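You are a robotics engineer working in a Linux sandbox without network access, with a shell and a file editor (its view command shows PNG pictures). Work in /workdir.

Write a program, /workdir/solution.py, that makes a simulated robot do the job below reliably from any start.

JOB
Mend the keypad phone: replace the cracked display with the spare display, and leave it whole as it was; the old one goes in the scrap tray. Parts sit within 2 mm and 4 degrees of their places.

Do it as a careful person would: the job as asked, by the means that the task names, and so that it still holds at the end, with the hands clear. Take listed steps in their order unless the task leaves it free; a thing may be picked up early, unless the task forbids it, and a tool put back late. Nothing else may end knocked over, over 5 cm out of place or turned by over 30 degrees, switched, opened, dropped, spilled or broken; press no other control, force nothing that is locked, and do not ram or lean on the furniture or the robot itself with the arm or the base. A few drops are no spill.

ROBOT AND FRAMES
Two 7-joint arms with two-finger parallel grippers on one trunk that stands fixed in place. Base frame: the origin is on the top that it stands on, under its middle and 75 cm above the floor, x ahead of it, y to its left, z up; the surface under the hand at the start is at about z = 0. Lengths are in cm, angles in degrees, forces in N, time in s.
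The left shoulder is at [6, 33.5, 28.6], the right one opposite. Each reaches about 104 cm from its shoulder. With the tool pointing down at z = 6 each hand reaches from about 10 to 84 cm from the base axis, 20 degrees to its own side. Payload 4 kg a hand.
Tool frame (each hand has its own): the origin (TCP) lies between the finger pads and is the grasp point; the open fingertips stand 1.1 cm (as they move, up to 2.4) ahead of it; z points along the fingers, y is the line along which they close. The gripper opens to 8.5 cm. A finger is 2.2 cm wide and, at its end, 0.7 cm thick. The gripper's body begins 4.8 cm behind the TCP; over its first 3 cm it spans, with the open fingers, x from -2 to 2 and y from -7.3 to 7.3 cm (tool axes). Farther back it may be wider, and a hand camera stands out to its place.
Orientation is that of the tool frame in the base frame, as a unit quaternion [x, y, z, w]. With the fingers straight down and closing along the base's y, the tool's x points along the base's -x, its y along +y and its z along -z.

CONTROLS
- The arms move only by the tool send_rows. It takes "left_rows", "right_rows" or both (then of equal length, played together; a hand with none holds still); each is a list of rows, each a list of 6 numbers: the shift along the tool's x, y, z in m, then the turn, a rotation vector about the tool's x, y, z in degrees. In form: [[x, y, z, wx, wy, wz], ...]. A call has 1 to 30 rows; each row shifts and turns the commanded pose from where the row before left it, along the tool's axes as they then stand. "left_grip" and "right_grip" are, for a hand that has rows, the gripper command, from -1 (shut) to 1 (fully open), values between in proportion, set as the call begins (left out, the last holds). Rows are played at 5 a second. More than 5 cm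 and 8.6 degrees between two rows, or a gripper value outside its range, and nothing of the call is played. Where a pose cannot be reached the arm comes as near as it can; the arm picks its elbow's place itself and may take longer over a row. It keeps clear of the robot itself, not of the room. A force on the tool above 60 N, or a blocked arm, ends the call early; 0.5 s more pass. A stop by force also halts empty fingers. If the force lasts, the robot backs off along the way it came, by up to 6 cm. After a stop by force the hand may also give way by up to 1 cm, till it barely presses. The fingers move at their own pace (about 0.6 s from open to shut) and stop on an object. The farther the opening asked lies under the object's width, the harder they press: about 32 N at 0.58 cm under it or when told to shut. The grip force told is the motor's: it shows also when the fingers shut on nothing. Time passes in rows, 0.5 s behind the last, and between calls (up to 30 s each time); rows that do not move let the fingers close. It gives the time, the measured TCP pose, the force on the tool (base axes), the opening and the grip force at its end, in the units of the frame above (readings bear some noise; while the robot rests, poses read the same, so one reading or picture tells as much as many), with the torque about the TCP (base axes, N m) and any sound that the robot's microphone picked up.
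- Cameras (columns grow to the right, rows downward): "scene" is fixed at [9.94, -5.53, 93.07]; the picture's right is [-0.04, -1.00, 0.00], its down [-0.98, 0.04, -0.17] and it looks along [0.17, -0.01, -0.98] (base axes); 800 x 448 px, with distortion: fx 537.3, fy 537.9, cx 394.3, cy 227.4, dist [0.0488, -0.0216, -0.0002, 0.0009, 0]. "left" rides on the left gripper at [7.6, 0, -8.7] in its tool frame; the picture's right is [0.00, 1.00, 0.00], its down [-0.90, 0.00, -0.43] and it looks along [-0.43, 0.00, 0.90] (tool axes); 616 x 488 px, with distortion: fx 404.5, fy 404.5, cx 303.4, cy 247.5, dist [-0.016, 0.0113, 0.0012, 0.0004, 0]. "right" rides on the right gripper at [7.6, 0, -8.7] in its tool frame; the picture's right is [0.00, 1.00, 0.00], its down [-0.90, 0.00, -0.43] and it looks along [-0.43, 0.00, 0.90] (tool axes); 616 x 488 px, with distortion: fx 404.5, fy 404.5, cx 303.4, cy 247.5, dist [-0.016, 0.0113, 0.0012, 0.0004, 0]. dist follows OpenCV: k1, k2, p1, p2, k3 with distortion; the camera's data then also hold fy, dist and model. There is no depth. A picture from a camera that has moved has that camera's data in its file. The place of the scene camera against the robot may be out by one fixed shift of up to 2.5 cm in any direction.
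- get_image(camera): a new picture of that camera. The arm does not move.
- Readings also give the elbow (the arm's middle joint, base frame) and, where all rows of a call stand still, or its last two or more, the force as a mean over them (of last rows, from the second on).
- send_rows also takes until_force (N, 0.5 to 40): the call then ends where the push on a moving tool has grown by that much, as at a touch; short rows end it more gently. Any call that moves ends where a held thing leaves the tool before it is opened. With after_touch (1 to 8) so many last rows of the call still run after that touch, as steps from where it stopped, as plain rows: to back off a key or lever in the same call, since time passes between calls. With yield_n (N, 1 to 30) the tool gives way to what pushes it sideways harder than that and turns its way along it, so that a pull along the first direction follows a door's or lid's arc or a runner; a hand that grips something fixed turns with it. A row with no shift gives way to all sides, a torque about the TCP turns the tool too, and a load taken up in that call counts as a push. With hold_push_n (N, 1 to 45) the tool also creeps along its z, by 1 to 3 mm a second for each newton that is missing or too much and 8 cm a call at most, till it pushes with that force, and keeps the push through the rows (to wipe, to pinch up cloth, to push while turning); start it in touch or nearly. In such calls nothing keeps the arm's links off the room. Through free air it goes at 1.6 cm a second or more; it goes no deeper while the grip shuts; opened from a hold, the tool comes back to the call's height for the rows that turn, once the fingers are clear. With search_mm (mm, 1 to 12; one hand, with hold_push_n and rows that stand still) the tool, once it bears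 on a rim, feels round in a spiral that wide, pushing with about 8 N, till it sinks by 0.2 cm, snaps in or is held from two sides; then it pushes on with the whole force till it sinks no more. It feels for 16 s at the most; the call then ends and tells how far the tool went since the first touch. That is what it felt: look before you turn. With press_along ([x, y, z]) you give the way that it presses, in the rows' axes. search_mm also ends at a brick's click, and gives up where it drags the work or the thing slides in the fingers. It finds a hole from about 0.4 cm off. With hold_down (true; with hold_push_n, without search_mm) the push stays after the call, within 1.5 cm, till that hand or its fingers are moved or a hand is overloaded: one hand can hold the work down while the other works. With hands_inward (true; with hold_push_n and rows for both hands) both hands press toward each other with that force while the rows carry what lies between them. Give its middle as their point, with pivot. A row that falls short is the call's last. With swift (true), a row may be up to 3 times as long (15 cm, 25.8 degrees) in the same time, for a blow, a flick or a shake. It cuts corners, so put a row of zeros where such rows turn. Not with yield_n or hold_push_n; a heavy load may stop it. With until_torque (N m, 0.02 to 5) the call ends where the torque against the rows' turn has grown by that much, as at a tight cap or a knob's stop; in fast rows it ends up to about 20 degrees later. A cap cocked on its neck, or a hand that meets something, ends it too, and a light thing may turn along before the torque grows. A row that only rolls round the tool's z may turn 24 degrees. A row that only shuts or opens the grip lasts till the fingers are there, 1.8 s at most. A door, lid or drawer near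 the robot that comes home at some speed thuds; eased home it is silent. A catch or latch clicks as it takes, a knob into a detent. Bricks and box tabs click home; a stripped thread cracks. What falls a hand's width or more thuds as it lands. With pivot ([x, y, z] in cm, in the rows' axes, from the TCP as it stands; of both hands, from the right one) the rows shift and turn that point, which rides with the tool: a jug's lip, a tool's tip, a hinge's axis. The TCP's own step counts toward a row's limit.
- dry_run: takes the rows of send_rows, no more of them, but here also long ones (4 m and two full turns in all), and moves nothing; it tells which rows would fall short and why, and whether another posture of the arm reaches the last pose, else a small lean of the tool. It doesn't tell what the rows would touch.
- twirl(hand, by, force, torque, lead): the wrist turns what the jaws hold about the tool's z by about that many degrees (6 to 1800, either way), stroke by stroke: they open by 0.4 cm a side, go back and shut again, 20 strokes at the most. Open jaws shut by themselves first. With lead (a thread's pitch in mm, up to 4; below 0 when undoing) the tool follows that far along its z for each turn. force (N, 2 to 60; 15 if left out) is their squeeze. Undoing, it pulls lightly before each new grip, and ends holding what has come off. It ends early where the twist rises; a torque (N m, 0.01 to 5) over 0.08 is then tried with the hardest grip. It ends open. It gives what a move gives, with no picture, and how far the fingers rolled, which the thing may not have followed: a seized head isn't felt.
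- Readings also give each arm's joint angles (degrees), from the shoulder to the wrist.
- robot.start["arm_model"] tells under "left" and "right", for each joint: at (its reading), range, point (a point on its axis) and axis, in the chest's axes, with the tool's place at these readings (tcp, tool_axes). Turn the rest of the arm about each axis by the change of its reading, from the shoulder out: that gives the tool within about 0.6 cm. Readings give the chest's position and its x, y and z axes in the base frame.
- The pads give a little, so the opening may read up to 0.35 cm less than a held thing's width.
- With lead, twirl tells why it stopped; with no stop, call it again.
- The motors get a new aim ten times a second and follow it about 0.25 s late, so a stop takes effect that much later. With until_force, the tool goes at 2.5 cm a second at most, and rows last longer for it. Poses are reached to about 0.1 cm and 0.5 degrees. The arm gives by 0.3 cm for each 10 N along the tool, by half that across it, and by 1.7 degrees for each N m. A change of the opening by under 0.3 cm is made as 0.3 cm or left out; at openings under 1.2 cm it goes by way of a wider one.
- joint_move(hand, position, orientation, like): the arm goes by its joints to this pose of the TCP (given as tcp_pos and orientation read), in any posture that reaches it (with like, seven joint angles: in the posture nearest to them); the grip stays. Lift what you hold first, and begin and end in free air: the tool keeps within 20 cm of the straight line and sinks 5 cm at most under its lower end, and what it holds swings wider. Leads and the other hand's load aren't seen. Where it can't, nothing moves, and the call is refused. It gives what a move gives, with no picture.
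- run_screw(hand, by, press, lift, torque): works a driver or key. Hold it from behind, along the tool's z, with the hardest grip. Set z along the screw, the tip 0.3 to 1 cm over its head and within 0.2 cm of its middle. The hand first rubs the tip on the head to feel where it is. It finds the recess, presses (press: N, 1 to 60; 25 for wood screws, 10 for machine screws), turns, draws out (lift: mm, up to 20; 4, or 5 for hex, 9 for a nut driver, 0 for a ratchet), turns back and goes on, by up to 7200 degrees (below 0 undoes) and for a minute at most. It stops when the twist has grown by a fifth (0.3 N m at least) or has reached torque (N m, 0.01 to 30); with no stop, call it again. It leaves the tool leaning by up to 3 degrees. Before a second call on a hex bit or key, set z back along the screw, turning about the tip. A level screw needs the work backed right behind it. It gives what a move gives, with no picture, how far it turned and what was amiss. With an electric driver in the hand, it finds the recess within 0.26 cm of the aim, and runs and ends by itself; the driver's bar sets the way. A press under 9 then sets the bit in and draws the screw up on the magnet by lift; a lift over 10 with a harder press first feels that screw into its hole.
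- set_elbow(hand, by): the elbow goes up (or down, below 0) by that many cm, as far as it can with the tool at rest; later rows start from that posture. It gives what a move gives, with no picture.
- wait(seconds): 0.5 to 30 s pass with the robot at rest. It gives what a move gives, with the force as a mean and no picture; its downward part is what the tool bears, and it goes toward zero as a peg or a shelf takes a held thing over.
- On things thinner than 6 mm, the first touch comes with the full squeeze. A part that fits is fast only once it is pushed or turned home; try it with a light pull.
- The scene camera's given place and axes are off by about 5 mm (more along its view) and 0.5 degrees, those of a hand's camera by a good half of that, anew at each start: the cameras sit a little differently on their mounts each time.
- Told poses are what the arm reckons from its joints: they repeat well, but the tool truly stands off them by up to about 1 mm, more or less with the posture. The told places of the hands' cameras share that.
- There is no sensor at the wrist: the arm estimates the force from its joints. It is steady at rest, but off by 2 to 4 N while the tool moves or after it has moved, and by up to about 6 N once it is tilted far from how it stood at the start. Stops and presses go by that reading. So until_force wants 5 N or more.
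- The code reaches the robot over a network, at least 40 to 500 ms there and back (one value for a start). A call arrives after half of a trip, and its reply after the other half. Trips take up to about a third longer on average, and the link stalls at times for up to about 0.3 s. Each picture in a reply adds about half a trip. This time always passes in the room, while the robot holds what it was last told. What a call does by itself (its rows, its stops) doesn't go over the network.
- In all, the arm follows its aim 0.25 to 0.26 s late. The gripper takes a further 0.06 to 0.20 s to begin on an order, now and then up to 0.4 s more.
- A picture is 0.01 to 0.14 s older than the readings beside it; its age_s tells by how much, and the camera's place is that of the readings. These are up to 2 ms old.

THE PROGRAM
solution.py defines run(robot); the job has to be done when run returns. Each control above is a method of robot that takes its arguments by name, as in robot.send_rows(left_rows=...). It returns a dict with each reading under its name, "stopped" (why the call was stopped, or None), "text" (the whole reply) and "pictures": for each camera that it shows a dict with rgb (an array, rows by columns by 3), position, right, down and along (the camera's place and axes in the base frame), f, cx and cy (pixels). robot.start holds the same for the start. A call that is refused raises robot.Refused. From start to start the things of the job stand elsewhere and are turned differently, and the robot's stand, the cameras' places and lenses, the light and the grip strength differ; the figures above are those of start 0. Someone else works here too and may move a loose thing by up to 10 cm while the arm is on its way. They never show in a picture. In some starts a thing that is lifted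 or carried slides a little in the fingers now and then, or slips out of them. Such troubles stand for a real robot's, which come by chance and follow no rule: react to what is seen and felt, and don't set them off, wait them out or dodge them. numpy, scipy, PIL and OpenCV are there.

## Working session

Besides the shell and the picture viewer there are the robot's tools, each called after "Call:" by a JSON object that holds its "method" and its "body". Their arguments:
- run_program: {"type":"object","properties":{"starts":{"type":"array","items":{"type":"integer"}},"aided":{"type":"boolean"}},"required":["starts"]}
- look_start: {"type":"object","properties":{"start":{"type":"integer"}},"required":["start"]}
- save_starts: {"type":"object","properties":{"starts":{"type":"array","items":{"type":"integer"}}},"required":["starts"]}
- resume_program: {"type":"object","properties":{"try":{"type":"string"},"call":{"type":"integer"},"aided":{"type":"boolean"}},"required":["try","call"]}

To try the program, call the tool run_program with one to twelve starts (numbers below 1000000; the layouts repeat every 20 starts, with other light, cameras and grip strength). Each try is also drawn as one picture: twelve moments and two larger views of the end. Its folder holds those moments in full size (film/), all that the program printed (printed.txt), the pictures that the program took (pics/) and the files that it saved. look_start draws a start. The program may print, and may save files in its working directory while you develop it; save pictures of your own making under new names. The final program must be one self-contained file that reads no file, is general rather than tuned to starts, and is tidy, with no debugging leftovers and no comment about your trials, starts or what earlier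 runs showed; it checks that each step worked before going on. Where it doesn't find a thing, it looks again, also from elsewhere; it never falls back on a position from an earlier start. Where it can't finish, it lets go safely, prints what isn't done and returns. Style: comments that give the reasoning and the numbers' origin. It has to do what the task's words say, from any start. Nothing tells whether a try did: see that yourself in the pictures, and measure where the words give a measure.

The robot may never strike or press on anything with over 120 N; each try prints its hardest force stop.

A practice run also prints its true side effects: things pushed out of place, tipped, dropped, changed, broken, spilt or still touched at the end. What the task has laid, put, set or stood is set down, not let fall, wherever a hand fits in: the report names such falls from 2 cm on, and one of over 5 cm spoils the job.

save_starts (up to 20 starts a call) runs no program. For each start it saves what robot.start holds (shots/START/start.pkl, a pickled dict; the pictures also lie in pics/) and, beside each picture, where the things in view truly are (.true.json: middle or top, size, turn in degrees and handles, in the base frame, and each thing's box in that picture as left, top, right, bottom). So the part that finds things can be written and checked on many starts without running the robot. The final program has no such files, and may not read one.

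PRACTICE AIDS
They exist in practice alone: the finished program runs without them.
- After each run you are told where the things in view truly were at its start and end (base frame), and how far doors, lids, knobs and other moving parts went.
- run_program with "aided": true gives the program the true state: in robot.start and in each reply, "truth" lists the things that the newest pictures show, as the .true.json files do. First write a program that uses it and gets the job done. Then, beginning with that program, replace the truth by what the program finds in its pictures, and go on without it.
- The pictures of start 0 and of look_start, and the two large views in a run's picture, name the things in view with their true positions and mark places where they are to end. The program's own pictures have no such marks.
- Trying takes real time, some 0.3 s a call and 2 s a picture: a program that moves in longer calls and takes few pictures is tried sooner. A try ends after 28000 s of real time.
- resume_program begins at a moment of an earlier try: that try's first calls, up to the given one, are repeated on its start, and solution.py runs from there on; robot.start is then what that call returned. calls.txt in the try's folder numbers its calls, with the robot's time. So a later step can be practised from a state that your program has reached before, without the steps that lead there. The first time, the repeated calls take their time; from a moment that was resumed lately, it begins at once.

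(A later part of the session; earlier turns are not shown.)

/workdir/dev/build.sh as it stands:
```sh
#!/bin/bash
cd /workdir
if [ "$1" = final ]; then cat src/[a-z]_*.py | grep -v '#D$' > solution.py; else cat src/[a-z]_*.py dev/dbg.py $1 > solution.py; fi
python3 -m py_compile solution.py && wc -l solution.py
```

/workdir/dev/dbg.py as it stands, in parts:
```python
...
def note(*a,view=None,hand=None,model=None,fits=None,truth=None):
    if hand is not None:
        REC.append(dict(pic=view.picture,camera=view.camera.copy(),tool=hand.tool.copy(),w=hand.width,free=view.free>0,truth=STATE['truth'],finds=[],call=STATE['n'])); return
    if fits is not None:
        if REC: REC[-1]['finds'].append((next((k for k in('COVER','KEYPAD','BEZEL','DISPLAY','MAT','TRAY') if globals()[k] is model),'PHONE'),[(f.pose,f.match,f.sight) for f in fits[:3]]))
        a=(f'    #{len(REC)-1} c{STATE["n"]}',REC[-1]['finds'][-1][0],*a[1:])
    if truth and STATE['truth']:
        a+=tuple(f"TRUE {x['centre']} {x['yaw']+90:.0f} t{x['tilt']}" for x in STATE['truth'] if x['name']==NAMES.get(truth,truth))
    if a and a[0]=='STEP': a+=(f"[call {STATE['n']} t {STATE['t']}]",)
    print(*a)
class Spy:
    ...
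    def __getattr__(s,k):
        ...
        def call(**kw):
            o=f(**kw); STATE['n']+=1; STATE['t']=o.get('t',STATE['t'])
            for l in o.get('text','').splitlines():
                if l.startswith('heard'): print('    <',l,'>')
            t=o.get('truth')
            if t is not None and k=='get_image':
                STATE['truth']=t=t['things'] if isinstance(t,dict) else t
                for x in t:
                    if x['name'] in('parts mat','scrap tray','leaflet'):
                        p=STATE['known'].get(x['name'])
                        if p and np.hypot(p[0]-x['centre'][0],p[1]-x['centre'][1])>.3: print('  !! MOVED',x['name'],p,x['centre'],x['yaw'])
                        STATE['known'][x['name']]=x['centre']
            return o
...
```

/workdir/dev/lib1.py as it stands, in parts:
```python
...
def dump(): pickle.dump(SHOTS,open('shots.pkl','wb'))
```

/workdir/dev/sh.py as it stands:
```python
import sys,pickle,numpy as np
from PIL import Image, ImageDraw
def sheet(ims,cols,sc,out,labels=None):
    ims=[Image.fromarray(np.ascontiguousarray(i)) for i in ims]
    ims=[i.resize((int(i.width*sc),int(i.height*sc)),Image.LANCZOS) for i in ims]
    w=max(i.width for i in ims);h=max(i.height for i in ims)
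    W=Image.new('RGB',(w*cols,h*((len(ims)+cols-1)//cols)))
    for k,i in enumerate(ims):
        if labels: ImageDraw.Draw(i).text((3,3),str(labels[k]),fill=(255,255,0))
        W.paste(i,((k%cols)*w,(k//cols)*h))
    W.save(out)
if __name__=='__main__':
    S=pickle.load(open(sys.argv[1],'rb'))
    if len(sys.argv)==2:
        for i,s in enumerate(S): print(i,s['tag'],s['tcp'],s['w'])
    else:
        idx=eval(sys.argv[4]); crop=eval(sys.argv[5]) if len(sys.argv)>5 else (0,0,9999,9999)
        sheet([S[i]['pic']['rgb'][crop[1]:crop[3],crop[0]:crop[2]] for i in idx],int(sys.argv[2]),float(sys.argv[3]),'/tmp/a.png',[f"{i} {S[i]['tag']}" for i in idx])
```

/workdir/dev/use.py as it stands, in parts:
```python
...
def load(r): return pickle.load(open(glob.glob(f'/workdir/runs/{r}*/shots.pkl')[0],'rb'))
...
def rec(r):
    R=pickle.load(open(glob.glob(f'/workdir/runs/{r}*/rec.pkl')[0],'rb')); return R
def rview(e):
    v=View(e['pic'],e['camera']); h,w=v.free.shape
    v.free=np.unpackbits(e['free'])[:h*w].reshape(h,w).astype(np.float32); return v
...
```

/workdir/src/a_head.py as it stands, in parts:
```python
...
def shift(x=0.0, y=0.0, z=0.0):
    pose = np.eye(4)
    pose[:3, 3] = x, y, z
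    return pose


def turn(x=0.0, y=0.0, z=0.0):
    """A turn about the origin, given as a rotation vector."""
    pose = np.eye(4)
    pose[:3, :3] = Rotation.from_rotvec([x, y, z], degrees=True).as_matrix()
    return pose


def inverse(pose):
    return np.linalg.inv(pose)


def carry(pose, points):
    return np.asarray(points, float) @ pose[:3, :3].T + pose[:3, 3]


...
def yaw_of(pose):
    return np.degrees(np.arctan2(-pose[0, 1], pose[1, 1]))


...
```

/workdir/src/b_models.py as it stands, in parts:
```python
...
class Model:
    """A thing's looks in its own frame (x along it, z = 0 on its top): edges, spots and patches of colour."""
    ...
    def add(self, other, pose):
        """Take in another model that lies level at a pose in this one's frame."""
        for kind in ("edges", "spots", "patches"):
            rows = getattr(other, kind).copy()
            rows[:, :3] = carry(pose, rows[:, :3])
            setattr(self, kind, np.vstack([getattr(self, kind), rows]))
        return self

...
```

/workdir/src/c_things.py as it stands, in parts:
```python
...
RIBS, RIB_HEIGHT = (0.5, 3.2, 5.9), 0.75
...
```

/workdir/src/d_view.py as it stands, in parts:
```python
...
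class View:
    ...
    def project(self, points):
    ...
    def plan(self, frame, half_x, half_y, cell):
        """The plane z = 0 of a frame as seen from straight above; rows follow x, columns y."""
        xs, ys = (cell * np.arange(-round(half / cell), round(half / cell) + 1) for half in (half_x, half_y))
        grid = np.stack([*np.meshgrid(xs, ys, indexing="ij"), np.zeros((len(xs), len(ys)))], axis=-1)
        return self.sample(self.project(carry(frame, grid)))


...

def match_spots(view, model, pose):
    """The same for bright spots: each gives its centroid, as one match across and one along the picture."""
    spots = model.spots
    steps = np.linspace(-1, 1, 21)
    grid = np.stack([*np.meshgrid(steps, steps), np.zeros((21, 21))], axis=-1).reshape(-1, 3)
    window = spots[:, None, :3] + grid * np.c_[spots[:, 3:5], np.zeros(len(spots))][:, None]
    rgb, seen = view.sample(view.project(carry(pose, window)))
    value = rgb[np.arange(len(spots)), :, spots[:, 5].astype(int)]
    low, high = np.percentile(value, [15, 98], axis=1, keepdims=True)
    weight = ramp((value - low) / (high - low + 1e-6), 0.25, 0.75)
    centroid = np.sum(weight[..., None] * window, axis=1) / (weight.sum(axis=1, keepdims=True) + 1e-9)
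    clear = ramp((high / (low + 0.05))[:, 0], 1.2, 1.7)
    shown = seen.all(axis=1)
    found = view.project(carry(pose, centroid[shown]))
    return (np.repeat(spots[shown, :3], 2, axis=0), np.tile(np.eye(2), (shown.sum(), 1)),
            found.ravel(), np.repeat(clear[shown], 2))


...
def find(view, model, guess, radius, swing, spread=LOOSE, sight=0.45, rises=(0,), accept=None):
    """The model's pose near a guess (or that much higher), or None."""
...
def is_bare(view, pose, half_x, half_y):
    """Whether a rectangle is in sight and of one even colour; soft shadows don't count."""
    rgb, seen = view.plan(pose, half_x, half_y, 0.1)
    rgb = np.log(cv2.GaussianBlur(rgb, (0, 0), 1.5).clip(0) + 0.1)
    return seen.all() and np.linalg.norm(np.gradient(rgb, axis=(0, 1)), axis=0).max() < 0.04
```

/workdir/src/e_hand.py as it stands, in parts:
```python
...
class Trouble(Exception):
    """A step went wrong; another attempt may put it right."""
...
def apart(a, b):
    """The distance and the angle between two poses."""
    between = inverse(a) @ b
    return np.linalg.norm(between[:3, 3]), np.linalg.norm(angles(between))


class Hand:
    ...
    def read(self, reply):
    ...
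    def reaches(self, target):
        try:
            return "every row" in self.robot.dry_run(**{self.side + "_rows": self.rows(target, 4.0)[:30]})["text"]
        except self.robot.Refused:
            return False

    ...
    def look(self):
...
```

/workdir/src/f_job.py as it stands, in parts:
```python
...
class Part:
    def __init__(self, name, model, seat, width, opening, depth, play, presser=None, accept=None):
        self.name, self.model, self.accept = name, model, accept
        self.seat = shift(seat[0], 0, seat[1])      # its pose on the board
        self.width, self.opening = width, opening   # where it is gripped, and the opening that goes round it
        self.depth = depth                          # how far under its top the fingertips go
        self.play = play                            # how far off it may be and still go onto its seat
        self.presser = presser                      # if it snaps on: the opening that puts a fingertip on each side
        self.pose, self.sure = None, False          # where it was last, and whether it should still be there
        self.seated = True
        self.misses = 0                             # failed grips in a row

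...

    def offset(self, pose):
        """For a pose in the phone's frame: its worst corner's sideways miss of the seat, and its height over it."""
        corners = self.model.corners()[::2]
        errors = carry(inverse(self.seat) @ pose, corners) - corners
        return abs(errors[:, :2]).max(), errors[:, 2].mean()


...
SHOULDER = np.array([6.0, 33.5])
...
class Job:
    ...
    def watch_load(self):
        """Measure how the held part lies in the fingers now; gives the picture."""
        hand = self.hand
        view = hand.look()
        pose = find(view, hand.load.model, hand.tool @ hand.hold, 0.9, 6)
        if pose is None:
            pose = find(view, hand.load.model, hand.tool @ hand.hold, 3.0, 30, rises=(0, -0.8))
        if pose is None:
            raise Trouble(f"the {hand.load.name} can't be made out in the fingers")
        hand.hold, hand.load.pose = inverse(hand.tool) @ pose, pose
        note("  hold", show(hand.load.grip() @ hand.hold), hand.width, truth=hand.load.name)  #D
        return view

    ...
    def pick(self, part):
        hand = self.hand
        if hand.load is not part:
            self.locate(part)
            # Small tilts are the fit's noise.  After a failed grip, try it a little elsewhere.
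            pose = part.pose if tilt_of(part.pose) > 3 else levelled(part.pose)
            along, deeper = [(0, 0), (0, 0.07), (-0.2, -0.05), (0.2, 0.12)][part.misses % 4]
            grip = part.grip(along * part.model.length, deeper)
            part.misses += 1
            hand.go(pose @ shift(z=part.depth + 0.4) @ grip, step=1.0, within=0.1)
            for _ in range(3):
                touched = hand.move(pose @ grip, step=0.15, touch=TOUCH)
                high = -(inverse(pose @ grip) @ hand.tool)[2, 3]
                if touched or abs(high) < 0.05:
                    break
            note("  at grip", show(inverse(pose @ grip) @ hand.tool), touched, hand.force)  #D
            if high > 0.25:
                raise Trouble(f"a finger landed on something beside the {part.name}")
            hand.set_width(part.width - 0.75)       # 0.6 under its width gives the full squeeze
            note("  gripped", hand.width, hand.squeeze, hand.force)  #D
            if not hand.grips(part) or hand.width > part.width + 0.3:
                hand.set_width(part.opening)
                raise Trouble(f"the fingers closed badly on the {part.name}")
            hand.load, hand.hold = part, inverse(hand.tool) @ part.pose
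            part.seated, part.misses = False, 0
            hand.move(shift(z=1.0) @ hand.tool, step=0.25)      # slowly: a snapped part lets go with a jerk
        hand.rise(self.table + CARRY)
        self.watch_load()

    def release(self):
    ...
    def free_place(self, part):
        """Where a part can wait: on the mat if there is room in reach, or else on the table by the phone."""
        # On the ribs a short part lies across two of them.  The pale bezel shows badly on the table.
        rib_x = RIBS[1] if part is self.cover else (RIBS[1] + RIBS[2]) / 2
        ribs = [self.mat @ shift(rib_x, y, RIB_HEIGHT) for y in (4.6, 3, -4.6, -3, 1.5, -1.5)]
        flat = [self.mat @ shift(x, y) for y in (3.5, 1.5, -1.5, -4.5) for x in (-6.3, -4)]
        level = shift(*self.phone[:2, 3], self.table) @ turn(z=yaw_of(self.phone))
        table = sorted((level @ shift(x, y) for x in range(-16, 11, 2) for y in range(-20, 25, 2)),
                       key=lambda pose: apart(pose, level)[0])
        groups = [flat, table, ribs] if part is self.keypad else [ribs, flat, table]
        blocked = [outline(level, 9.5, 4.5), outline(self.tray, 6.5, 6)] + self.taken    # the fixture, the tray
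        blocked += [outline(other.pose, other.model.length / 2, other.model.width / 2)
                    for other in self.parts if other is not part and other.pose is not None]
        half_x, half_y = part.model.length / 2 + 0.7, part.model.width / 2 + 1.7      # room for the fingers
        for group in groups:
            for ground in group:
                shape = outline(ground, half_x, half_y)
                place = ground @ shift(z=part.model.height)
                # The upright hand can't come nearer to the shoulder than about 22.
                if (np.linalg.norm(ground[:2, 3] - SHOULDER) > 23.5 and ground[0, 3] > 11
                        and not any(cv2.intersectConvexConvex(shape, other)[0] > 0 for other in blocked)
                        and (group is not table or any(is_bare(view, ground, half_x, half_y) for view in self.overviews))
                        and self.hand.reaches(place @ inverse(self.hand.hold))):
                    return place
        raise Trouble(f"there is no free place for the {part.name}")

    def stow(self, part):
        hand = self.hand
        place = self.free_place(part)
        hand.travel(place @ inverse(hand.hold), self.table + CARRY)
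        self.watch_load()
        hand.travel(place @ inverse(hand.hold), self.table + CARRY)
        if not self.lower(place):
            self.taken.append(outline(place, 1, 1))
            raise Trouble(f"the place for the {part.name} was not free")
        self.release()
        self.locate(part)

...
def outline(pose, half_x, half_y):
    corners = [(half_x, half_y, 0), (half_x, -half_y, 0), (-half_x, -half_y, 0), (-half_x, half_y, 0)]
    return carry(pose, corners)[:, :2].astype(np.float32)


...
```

```bash
cd /workdir; cat > dev/g2.py <<'E'
exec(open('/workdir/dev/use.py').read())
import json
L={}
for n in range(20):
    t=json.load(open(glob.glob(f'shots/{n}/**/*scene.true.json',recursive=True)[0]))
    t=t['things'] if isinstance(t,dict) else t
    d={}
    for x in t:
        if x['name'] not in d or abs(x['centre'][1])<abs(d[x['name']]['centre'][1]): d[x['name']]=x
    L[n]=d
    g=lambda k:(d[k]['centre'][:2],d[k]['yaw']+90) if k in d else None
    m=d['parts mat']; M=shift(*m['centre'][:2],0)@turn(z=m['yaw']+90)
    print(n,'mat',g('parts mat'),'tray',g('scrap tray'),'phone',g('keypad phone'),'leaf',g('leaflet'),'dist',[round(np.linalg.norm(carry(M,[4,y,0])[:2]-SHOULDER),1) for y in (6,0,-6)],[k for k in d if k not in('parts mat','scrap tray','keypad phone','leaflet','keypad','display bezel','phone cover','cracked display','spare display','scrap')])
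pickle.dump(L,open('dev/layouts.pkl','wb'))
R=rec('016'); ims=[]
for k in (2,3,4,8):
    v=rview(R[k]); rgb,seen=v.plan(shift(28,0,0),25,40,0.1)
    l=np.log(cv2.GaussianBlur(rgb,(0,0),1.5).clip(0)+.1); g=np.linalg.norm(np.gradient(l,axis=(0,1)),axis=0).max(axis=2)
    im=(np.clip(rgb*150,0,255)).astype(np.uint8); im[g>.04]=(255,0,255); im[~seen]=0; ims.append(im[::-1,::-1])
sheet(ims,2,.8,'/tmp/a.png')
E
python3 dev/g2.py
```

```text
0 mat ([31.6, 16.2], 4.0) tray ([27.6, -21.6], 0.0) phone ([28.8, -5.0], 0.0) leaf ([57.3, -4.9], -7.0) dist [np.float64(31.2), np.float64(34.1), np.float64(37.8)] []
1 mat ([26.9, 17.1], 5.0) tray ([25.2, -22.2], 24.0) phone ([28.8, -5.0], 0.0) leaf ([55.9, -4.3], 5.0) dist [np.float64(26.4), np.float64(29.6), np.float64(33.6)] []
2 mat ([36.6, 15.3], 21.0) tray None phone ([28.8, -5.0], 0.0) leaf ([60.5, -11.3], -1.0) dist [np.float64(34.1), np.float64(38.2), np.float64(42.8)] []
3 mat ([30.1, 15.8], -3.0) tray None phone ([28.8, -5.0], 0.0) leaf ([55.1, -7.4], 0.0) dist [np.float64(30.8), np.float64(33.3), np.float64(36.6)] []
4 mat ([24.5, 13.6], 0.0) tray ([21.2, -19.0], -13.0) phone ([28.8, -5.0], 0.0) leaf ([57.6, 1.8], 0.0) dist [np.float64(26.4), np.float64(30.0), np.float64(34.3)] []
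5 mat ([24.8, 12.6], 17.0) tray ([36.4, -19.7], -1.0) phone ([28.8, -5.0], 0.0) leaf ([55.9, -7.6], 2.0) dist [np.float64(25.1), np.float64(30.0), np.float64(35.3)] []
6 mat ([27.3, 13.5], -25.0) tray ([23.3, -16.3], 194.0) phone ([23.8, -5.0], 0.0) leaf ([53.6, -1.7], 4.0) dist [np.float64(31.9), np.float64(33.0), np.float64(35.2)] []
7 mat ([30.9, 10.7], -2.0) tray ([21.5, -19.6], 35.0) phone ([28.8, -5.0], 0.0) leaf ([56.7, -7.2], 6.0) dist [np.float64(33.7), np.float64(36.9), np.float64(40.7)] ['shield can']
8 mat ([18.1, 13.1], -11.0) tray ([28.4, -26.2], 20.0) phone ([23.8, -5.0], 0.0) leaf ([52.8, 0.1], 0.0) dist [np.float64(23.0), np.float64(26.5), np.float64(30.9)] []Traceback (most recent call last):
  File "/workdir/dev/g2.py", line 12, in <module>
    m=d['parts mat']; M=shift(*m['centre'][:2],0)@turn(z=m['yaw']+90)
      ~^^^^^^^^^^^^^
KeyError: 'parts mat'
```

View /tmp/a.png

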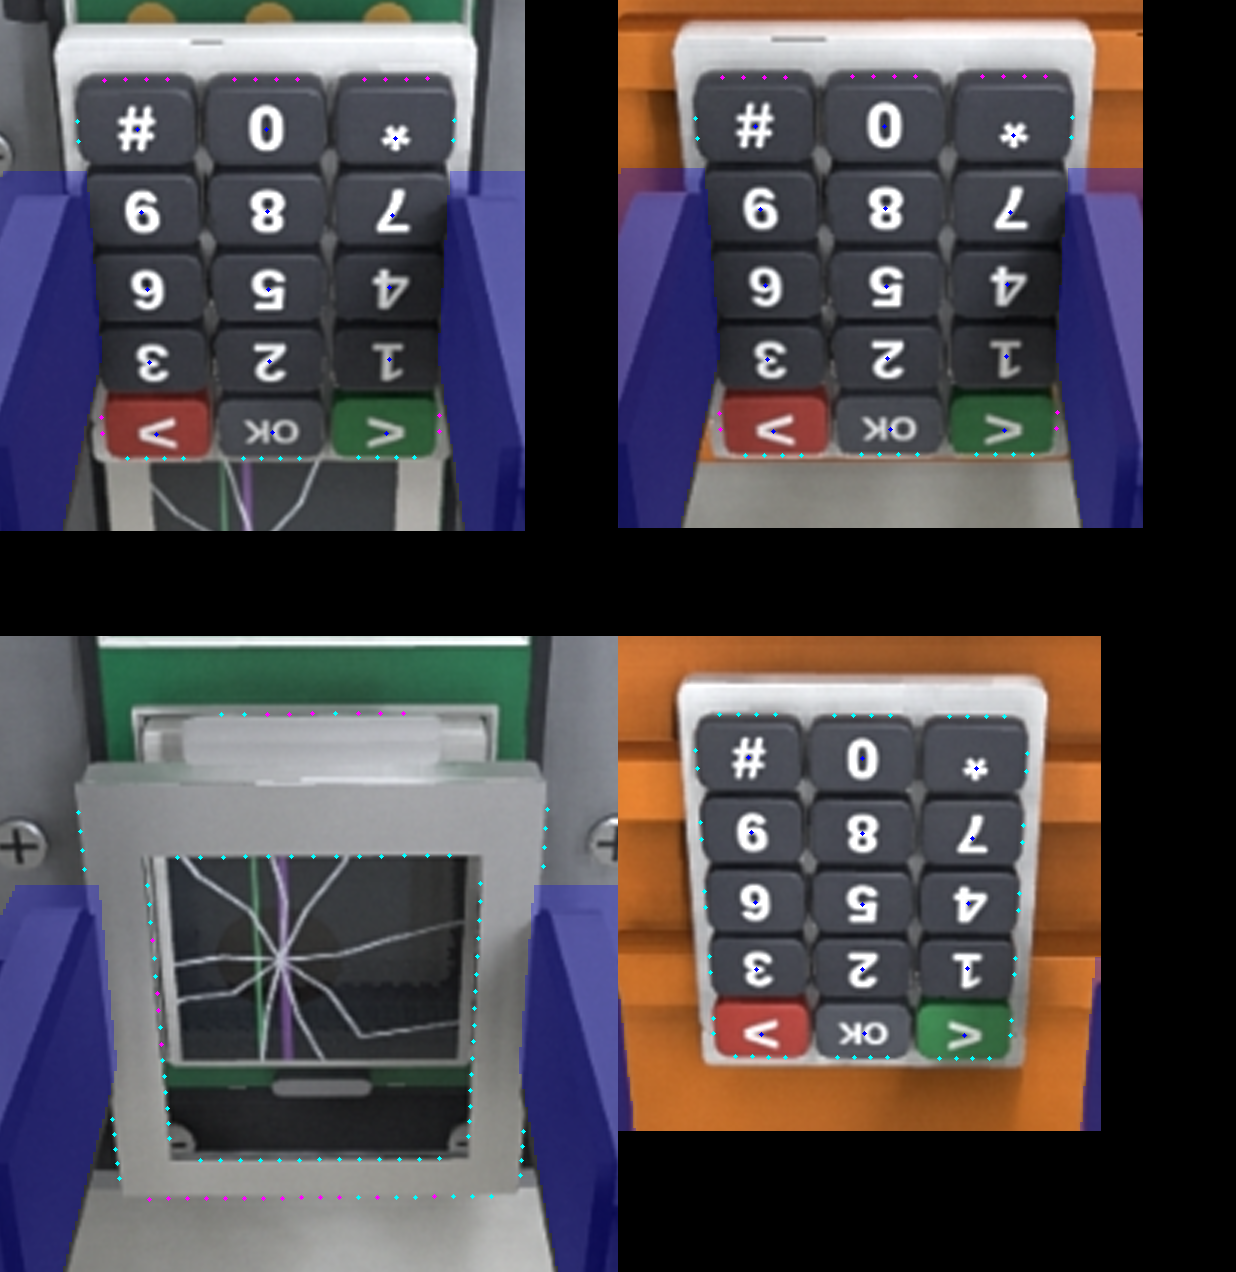

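```bash
cd /workdir; python3 - <<'E'
s=open('dev/g2.py').read()
s=s.replace("""    t=json.load(open(glob.glob(f'shots/{n}/**/*scene.true.json',recursive=True)[0]))
    t=t['things'] if isinstance(t,dict) else t
""","""    t=[]
    for f in glob.glob(f'shots/{n}/**/*.true.json',recursive=True):
        u=json.load(open(f)); t+=u['things'] if isinstance(u,dict) else u
""").replace("m=d['parts mat'];","m=d.get('parts mat',dict(centre=[0,0,0],yaw=0));").replace("round(np.linalg.norm(carry(M,[4,y,0])[:2]-SHOULDER),1)","round(float(np.linalg.norm(carry(M,[4,y,0])[:2]-SHOULDER)),1)")
open('dev/g2.py','w').write(s)
E
python3 dev/g2.py
```

```text
Traceback (most recent call last):
  File "/workdir/dev/g2.py", line 10, in <module>
    if x['name'] not in d or abs(x['centre'][1])<abs(d[x['name']]['centre'][1]): d[x['name']]=x
                                 ~^^^^^^^^^^
KeyError: 'centre'
```

View /tmp/a.png

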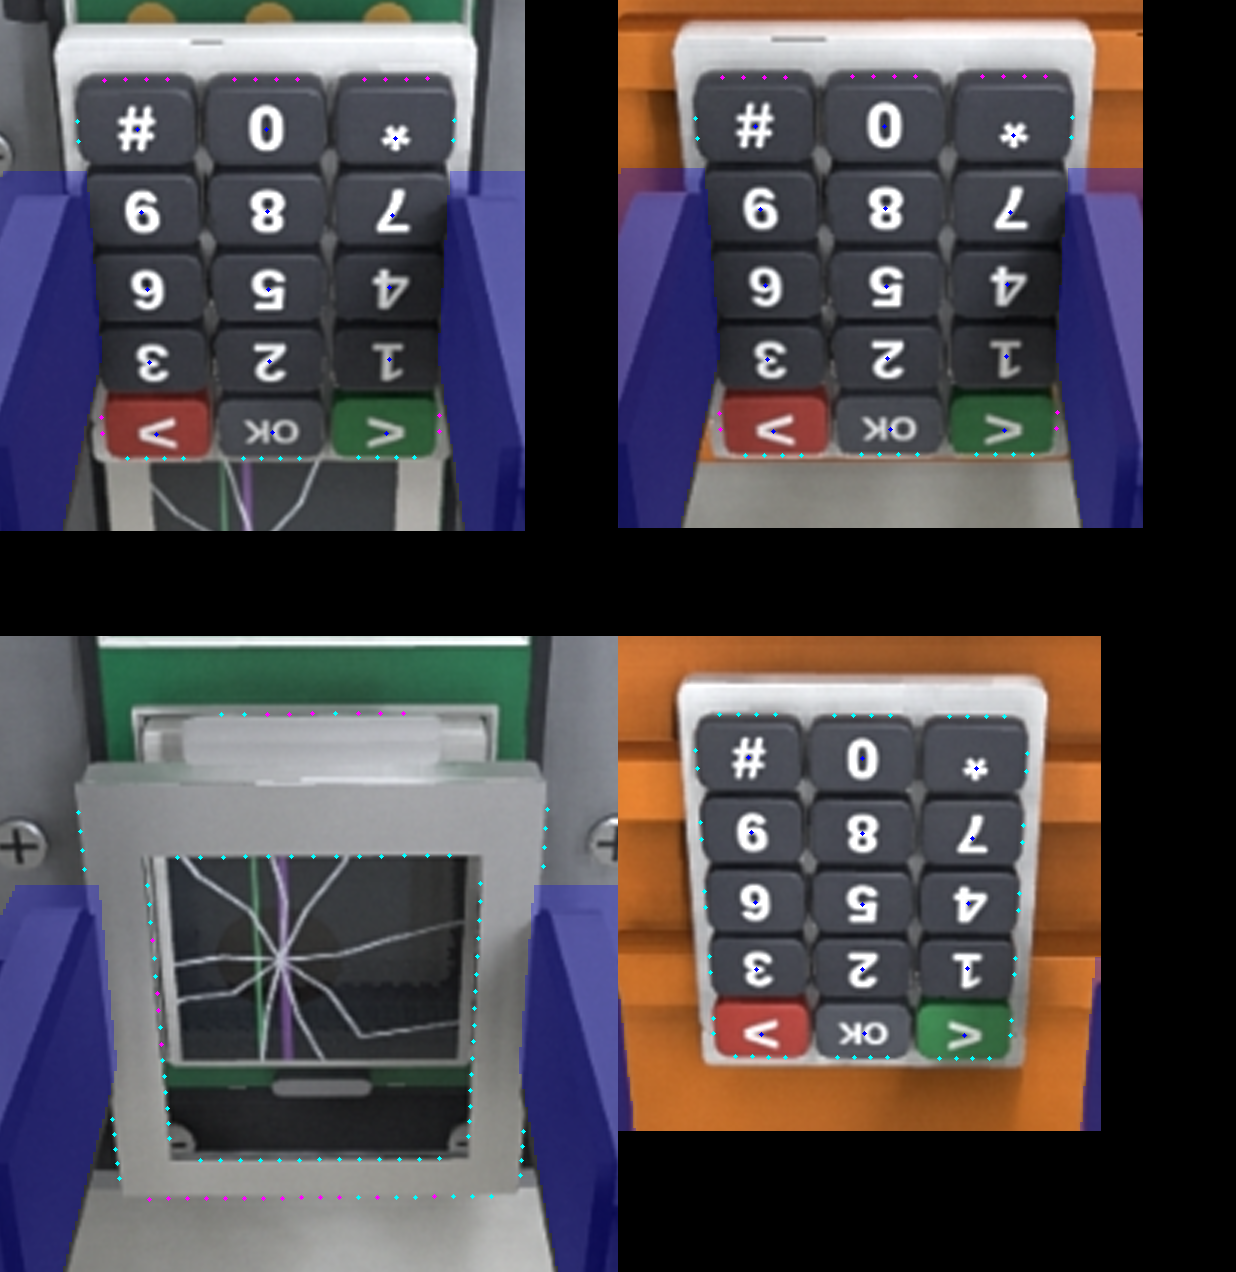

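```bash
cd /workdir; sed -i "s/    for x in t:$/    for x in [x for x in t if 'centre' in x]:/" dev/g2.py; python3 dev/g2.py
```

```text
0 mat ([31.6, 16.2], 4.0) tray ([27.6, -21.6], 0.0) phone ([28.8, -5.0], 0.0) leaf ([57.3, -4.9], -7.0) dist [31.2, 34.1, 37.8] []
1 mat ([26.9, 17.1], 5.0) tray ([25.2, -22.2], 24.0) phone ([28.8, -5.0], 0.0) leaf ([55.9, -4.3], 5.0) dist [26.4, 29.6, 33.6] []
2 mat ([36.6, 15.3], 21.0) tray None phone ([28.8, -5.0], 0.0) leaf ([60.5, -11.3], -1.0) dist [34.1, 38.2, 42.8] []
3 mat ([30.1, 15.8], -3.0) tray None phone ([28.8, -5.0], 0.0) leaf ([55.1, -7.4], 0.0) dist [30.8, 33.3, 36.6] []
4 mat ([24.5, 13.6], 0.0) tray ([21.2, -19.0], -13.0) phone ([28.8, -5.0], 0.0) leaf ([57.6, 1.8], 0.0) dist [26.4, 30.0, 34.3] []
5 mat ([24.8, 12.6], 17.0) tray ([36.4, -19.7], -1.0) phone ([28.8, -5.0], 0.0) leaf ([55.9, -7.6], 2.0) dist [25.1, 30.0, 35.3] []
6 mat ([27.3, 13.5], -25.0) tray ([23.3, -16.3], 194.0) phone ([23.8, -5.0], 0.0) leaf ([53.6, -1.7], 4.0) dist [31.9, 33.0, 35.2] []
7 mat ([30.9, 10.7], -2.0) tray ([21.5, -19.6], 35.0) phone ([28.8, -5.0], 0.0) leaf ([56.7, -7.2], 6.0) dist [33.7, 36.9, 40.7] ['shield can']
8 mat ([18.1, 13.1], -11.0) tray ([28.4, -26.2], 20.0) phone ([23.8, -5.0], 0.0) leaf ([52.8, 0.1], 0.0) dist [23.0, 26.5, 30.9] []
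9 mat None tray ([22.9, -24.6], -7.0) phone ([28.8, -5.0], 0.0) leaf ([55.3, -13.6], -3.0) dist [31.8, 30.1, 29.5] []
10 mat ([26.6, 15.8], -31.0) tray ([34.1, -21.2], -19.0) phone ([28.8, -5.0], 0.0) leaf ([57.2, -12.4], -4.0) dist [30.8, 31.1, 32.5] ['shield can']
11 mat ([23.9, 8.2], -13.0) tray ([27.2, -23.9], -25.0) phone None leaf ([51.9, -1.1], -1.0) dist [30.8, 34.1, 38.0] []
12 mat ([28.7, 13.8], 12.0) tray ([24.2, -19.3], -25.0) phone ([28.8, -5.0], 0.0) leaf ([56.2, -7.3], 3.0) dist [28.5, 32.6, 37.3] ['shield can']
13 mat None tray ([13.5, -17.5], 10.0) phone ([23.8, -5.0], 0.0) leaf ([52.7, -0.7], -2.0) dist [31.8, 30.1, 29.5] []
14 mat ([28.2, 11.2], -7.0) tray ([21.9, -22.9], -10.0) phone ([28.8, -5.0], 0.0) leaf ([56.2, -8.4], -1.0) dist [31.7, 34.7, 38.4] []
15 mat ([31.0, 16.0], -5.0) tray ([35.6, -27.4], -24.0) phone ([28.8, -5.0], 0.0) leaf ([57.2, -15.4], 5.0) dist [31.8, 34.0, 37.1] ['shield can']
16 mat ([34.1, 15.9], 0.0) tray ([33.6, -24.5], -11.0) phone ([28.8, -5.0], 0.0) leaf ([59.6, -14.0], -3.0) dist [34.1, 36.6, 39.8] []
17 mat ([33.7, 13.9], -16.0) tray ([23.2, -27.5], 21.0) phone ([28.8, -5.0], 0.0) leaf ([58.1, -10.1], 3.0) dist [36.4, 37.7, 39.9] []
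18 mat ([26.3, 15.9], 9.0) tray ([21.8, -25.4], 18.0) phone ([28.8, -5.0], 0.0) leaf ([57.6, 0.2], 5.0) dist [25.8, 29.6, 34.0] []
19 mat ([26.6, 9.6], -33.0) tray ([32.0, -31.3], -36.0) phone ([28.8, -10.0], 0.0) leaf ([56.4, -1.6], 0.0) dist [34.4, 35.4, 37.4] []
```

View /tmp/a.png

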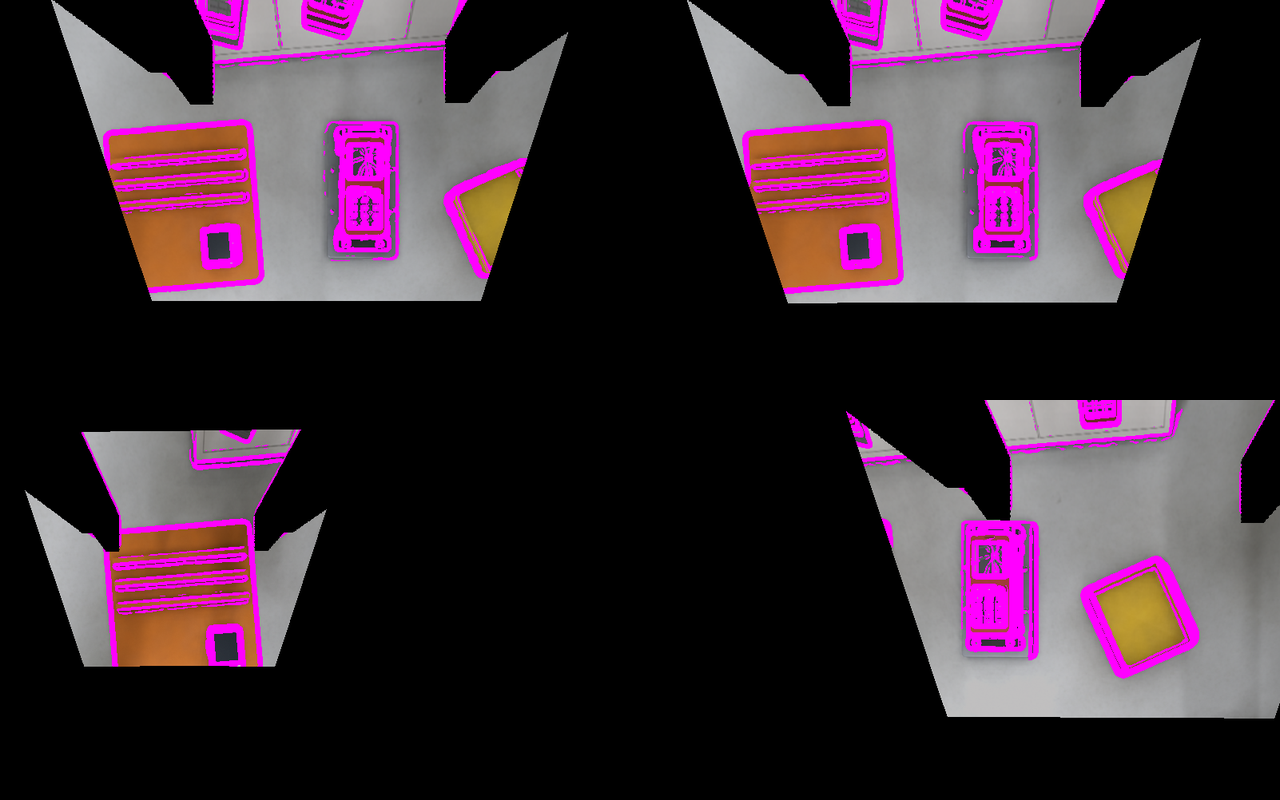

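```bash
cd /workdir; python3 - <<'E'
import re
def sub(f,a,b,n=1):
    s=open(f).read(); assert a in s,(f,a); open(f,'w').write(s.replace(a,b,n))
D='src/d_view.py'; F='src/f_job.py'
sub(D,'''def match_spots(view, model, pose):
    """The same for bright spots: each gives its centroid, as one match across and one along the picture."""
''','''def spot_centroids(view, model, pose):
    """For each bright spot in sight: its place, where on the model it shows, and how clear it is."""
''')
sub(D,'''    found = view.project(carry(pose, centroid[shown]))
    return (np.repeat(spots[shown, :3], 2, axis=0), np.tile(np.eye(2), (shown.sum(), 1)),
            found.ravel(), np.repeat(clear[shown], 2))
''','''    return spots[shown, :3], centroid[shown], clear[shown]


def match_spots(view, model, pose):
    """Matches like those of edges: each spot gives one across and one along the picture."""
    places, centroids, clear = spot_centroids(view, model, pose)
    return (np.repeat(places, 2, axis=0), np.tile(np.eye(2), (len(places), 1)),
            view.project(carry(pose, centroids)).ravel(), np.repeat(clear, 2))


def squeezed(view, model, pose):
    """A rubber part's model, redrawn from its spots while it is gripped but still lies at a known pose.

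    The grip makes it about 4 % narrower, which would be taken for 0.5 cm more distance."""
    for _ in range(3):
        places, centroids, _ = spot_centroids(view, model, pose)
        if len(places) < 9:
            break
        stretch, offset = np.transpose([np.polyfit(places[:, i], centroids[:, i], 1) for i in (0, 1)])
        model = Model(model.length, model.width, model.height).add(model, np.diag([*stretch, 1, 1]))
        pose = pose @ shift(*offset)
    return model
''')
sub(F,'''            part.seated, part.misses = False, 0
''','''            part.seated, part.misses = False, 0
            if part is self.keypad:
                part.held_model = squeezed(hand.look(), part.model, part.pose)
                note("  stretch", part.held_model.spots[0, :2] / part.model.spots[0, :2], hand.width, hand.squeeze)  #D
''')
sub(F,"self.name, self.model, self.accept = name, model, accept\n","self.name, self.model, self.accept = name, model, accept\n        self.held_model = model                     # its looks in the grip\n")
sub(F,"find(view, hand.load.model, hand.tool @ hand.hold, 0.9, 6)","find(view, hand.load.held_model, hand.tool @ hand.hold, 0.9, 6)")
sub(F,"find(view, hand.load.model, hand.tool @ hand.hold, 3.0","find(view, hand.load.held_model, hand.tool @ hand.hold, 3.0")
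s=open(F).read()
a=s.index("        # On the ribs a short part lies"); b=s.index("    def stow(self")
s=s[:a]+'''        # The ribs take three parts side by side; a short part lies across two ribs.
        rib_x = RIBS[1] if part is self.cover else (RIBS[1] + RIBS[2]) / 2
        grounds = [self.mat @ shift(rib_x, y, RIB_HEIGHT) for y in (6.2, -0.1, -6.2)]
        grounds += [self.mat @ shift(-5.5, y) for y in (5, 2, -1)]
        on_mat = len(grounds)
        level = shift(*self.phone[:2, 3], self.table) @ turn(z=yaw_of(self.phone))
        grounds += sorted((level @ shift(x, y) for x in range(-16, 9) for y in range(-20, 25)),
                          key=lambda pose: apart(pose, level)[0])
        blocked = [outline(level, 9.5, 4.5), outline(self.tray, 6.5, 6)] + self.taken    # the fixture, the tray
        blocked += [other.room(other.pose) for other in self.parts if other is not part]
        for index, ground in enumerate(grounds):
            place = ground @ shift(z=part.model.height)
            # The upright hand can't come nearer to the shoulder than about 22.
            if (np.linalg.norm(ground[:2, 3] - SHOULDER) > 23.5 and ground[0, 3] > 11
                    and not any(cv2.intersectConvexConvex(part.room(ground), other)[0] > 0 for other in blocked)
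                    and (index < on_mat or any(is_bare(view, ground, part.model.length / 2 + 0.5, part.opening / 2 + 0.8)
                                               for view in self.overviews))
                    and self.hand.reaches(place @ inverse(self.hand.hold))):
                return place
        raise Trouble(f"there is no free place for the {part.name}")

'''+s[b:]
s=s.replace('''    def offset(self, pose):''','''    def room(self, pose):
        """Its outline at a pose, with half of the gap that a finger needs to either side."""
        return outline(pose, self.model.length / 2 + 0.3, self.model.width / 2 + 0.7)

    def offset(self, pose):''')
open(F,'w').write(s)
sub('dev/dbg.py',"if x['name'] in('parts mat','scrap tray','leaflet'):","if x['name'] in('parts mat','scrap tray','leaflet') and x['centre'][1]<35:")
sub('dev/dbg.py',"if globals()[k] is model),'PHONE')","if globals()[k].length==model.length),'PHONE')")
E
dev/build.sh
```

```text
1048 solution.py
```

Call:
{"method": "run_program", "body": {"starts": [1], "aided": true}}

```text
start 1: the program ran to its end; ended at 327 s after 304 calls; force stops 0; side effects: none; picture: runs/017_start1/film.png
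truly, at the start (base frame, cm): spare display middle [21.8, 12.2, 1.3], turned -85.0 degrees; keypad middle [26.2, -5.0, 2.3], turned -90.0 degrees; display bezel middle [31.3, -5.0, 2.2], turned -90.0 degrees; phone cover middle [28.8, -5.0, 2.2], turned -90.0 degrees; cracked display middle [31.5, -5.0, 2.2], turned -90.0 degrees; scrap top [25.2, -22.2, 0.4], turned -66.0 degrees; leaflet middle [55.9, -4.3, 13.3], turned -85.0 degrees; parts mat middle [26.9, 17.1, 0.6], turned -85.0 degrees; keypad phone middle [28.8, -5.0, 1.5], turned -90.0 degrees; scrap tray middle [25.2, -22.2, 1.1], turned -66.0 degrees
truly, at the end (base frame, cm): spare display middle [31.5, -5.0, 2.2], turned -90.0 degrees; keypad middle [26.3, -5.0, 2.3], turned -90.0 degrees; display bezel middle [31.3, -5.0, 2.2], turned -90.0 degrees; phone cover middle [28.8, -5.0, 2.2], turned -90.0 degrees; cracked display middle [25.2, -22.4, 0.6], turned -90.0 degrees; scrap top [25.2, -22.2, 0.4], turned -66.0 degrees; parts mat middle [26.9, 17.1, 0.6], turned -85.0 degrees; keypad phone middle [28.8, -5.0, 1.5], turned -90.0 degrees; leaflet middle [55.9, -4.3, 13.3], turned -85.0 degrees; scrap tray middle [25.2, -22.2, 1.1], turned -66.0 degrees; shield can middle [44.5, 47.2, 1.2], turned -90.0 degrees; short cover plate middle [26.1, 51.2, 1.2], turned -90.0 degrees; aerial module middle [35.9, 51.4, 1.3], turned -90.0 degrees
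] phone [28.907 -5.016  1.975  0.    -0.209 -0.23 ]
  touched [-0.8 -1.2  0.3]
    #81 c275 KEYPAD ['0.97/1.00', '0.56/0.81', '0.41/1.00']
  located keypad [26.275 -5.002  2.706 -0.092 -0.327 -0.11 ] TRUE [26.2, -5.0, 2.3] 0 t0
    #81 c275 PHONE ['0.93/0.56']
  on phone [-0.016 -0.     0.008 -0.054 -0.256  0.117] [0.017 0.008] phone [28.899 -5.013  1.955 -0.037 -0.071 -0.227]
STEP fit the cover [call 275 t 286.2]
    #82 c277 COVER ['0.67/1.00', '0.66/1.00', '0.66/1.00']
  located cover [29.697 23.664  1.442 -8.737 -0.701  4.766] TRUE [29.6, 23.6, 1.1] 5 t8
  at grip [ 0.004  0.058 -0.005  0.099  0.021  0.059] False [-1.3 -1.6 -0.6]
  gripped 5.0 33.2 [-2.4 -3.1 -2.2]
    #83 c283 COVER ['0.80/0.94']
  hold [-0.157 -0.008  0.027  0.46   0.127 -0.016] 5.0 TRUE [29.4, 23.6, 4.2] 5 t8
    #84 c285 COVER ['0.96/0.94']
  hold [-0.151  0.008 -0.001  0.362  0.007 -0.079] 5.0 TRUE [28.9, -5.0, 3.6] 0 t0
    #84 c285 PHONE ['0.88/0.65']
  on phone [ 0.084  0.024  1.416 -0.138  0.103 -0.174] [0.09  1.416] phone [28.919 -5.027  1.954  0.042 -0.098 -0.134]
    #85 c287 COVER ['0.93/0.94']
  hold [-0.158  0.002  0.012  0.322 -0.002 -0.139] 5.0 TRUE [28.9, -5.0, 3.0] 0 t0
    #85 c287 PHONE ['0.90/0.56']
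  on phone [ 0.038 -0.021  0.838  0.197 -0.297  0.37 ] [0.058 0.838] phone [28.865 -4.966  1.954 -0.103 -0.048 -0.28 ]
    #86 c289 COVER ['0.97/0.94']
  hold [-0.152  0.006 -0.007  0.104 -0.154 -0.189] 5.0 TRUE [28.8, -5.0, 2.5] 0 t0
    #86 c289 PHONE ['0.85/0.47']
  on phone [-0.031  0.01   0.287 -0.359 -0.362 -0.194] [0.035 0.287] phone [28.88  -4.99   1.927 -0.11   0.092 -0.223]
    #87 c291 COVER ['0.82/0.94']
  hold [-0.154  0.     0.016  0.393 -0.037 -0.18 ] 5.0 TRUE [28.8, -5.0, 2.4] 0 t0
    #87 c291 PHONE ['0.82/0.40']
  on phone [-0.012 -0.014  0.148 -0.146  0.065 -0.204] [0.037 0.148] phone [28.894 -5.025  1.959 -0.149 -0.219 -0.204]
  touched [-1.9 -0.8  0.8]
  pushed [-1.6 -0.4  2. ]  [ 0.029 -0.048  0.148  0.082  0.41  -0.205]
  eased [-1.6 -0.5  1.6]
  press touch [-2.2  0.2  0.8] [ 0.036 -0.127  0.122  0.147  0.563 -0.254]
    < heard: snap >
  pressed [-3.1 -1.   2.5] heard: snap [ 0.049 -0.138  0.022  0.377  0.22  -0.14 ]
    #88 c302 COVER ['0.93/1.00', '0.10/0.90', '0.08/1.00']
  located cover [28.893 -5.01   2.659  0.26  -0.124 -0.231] TRUE [28.8, -5.0, 2.2] 0 t0
    #88 c302 PHONE ['0.80/0.38']
  on phone [-0.034  0.001  0.044  0.298 -0.024 -0.034] [0.035 0.044] phone [28.928 -5.011  1.975 -0.039 -0.1   -0.197]
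END calls 304 pictures 89 t 326.5
```

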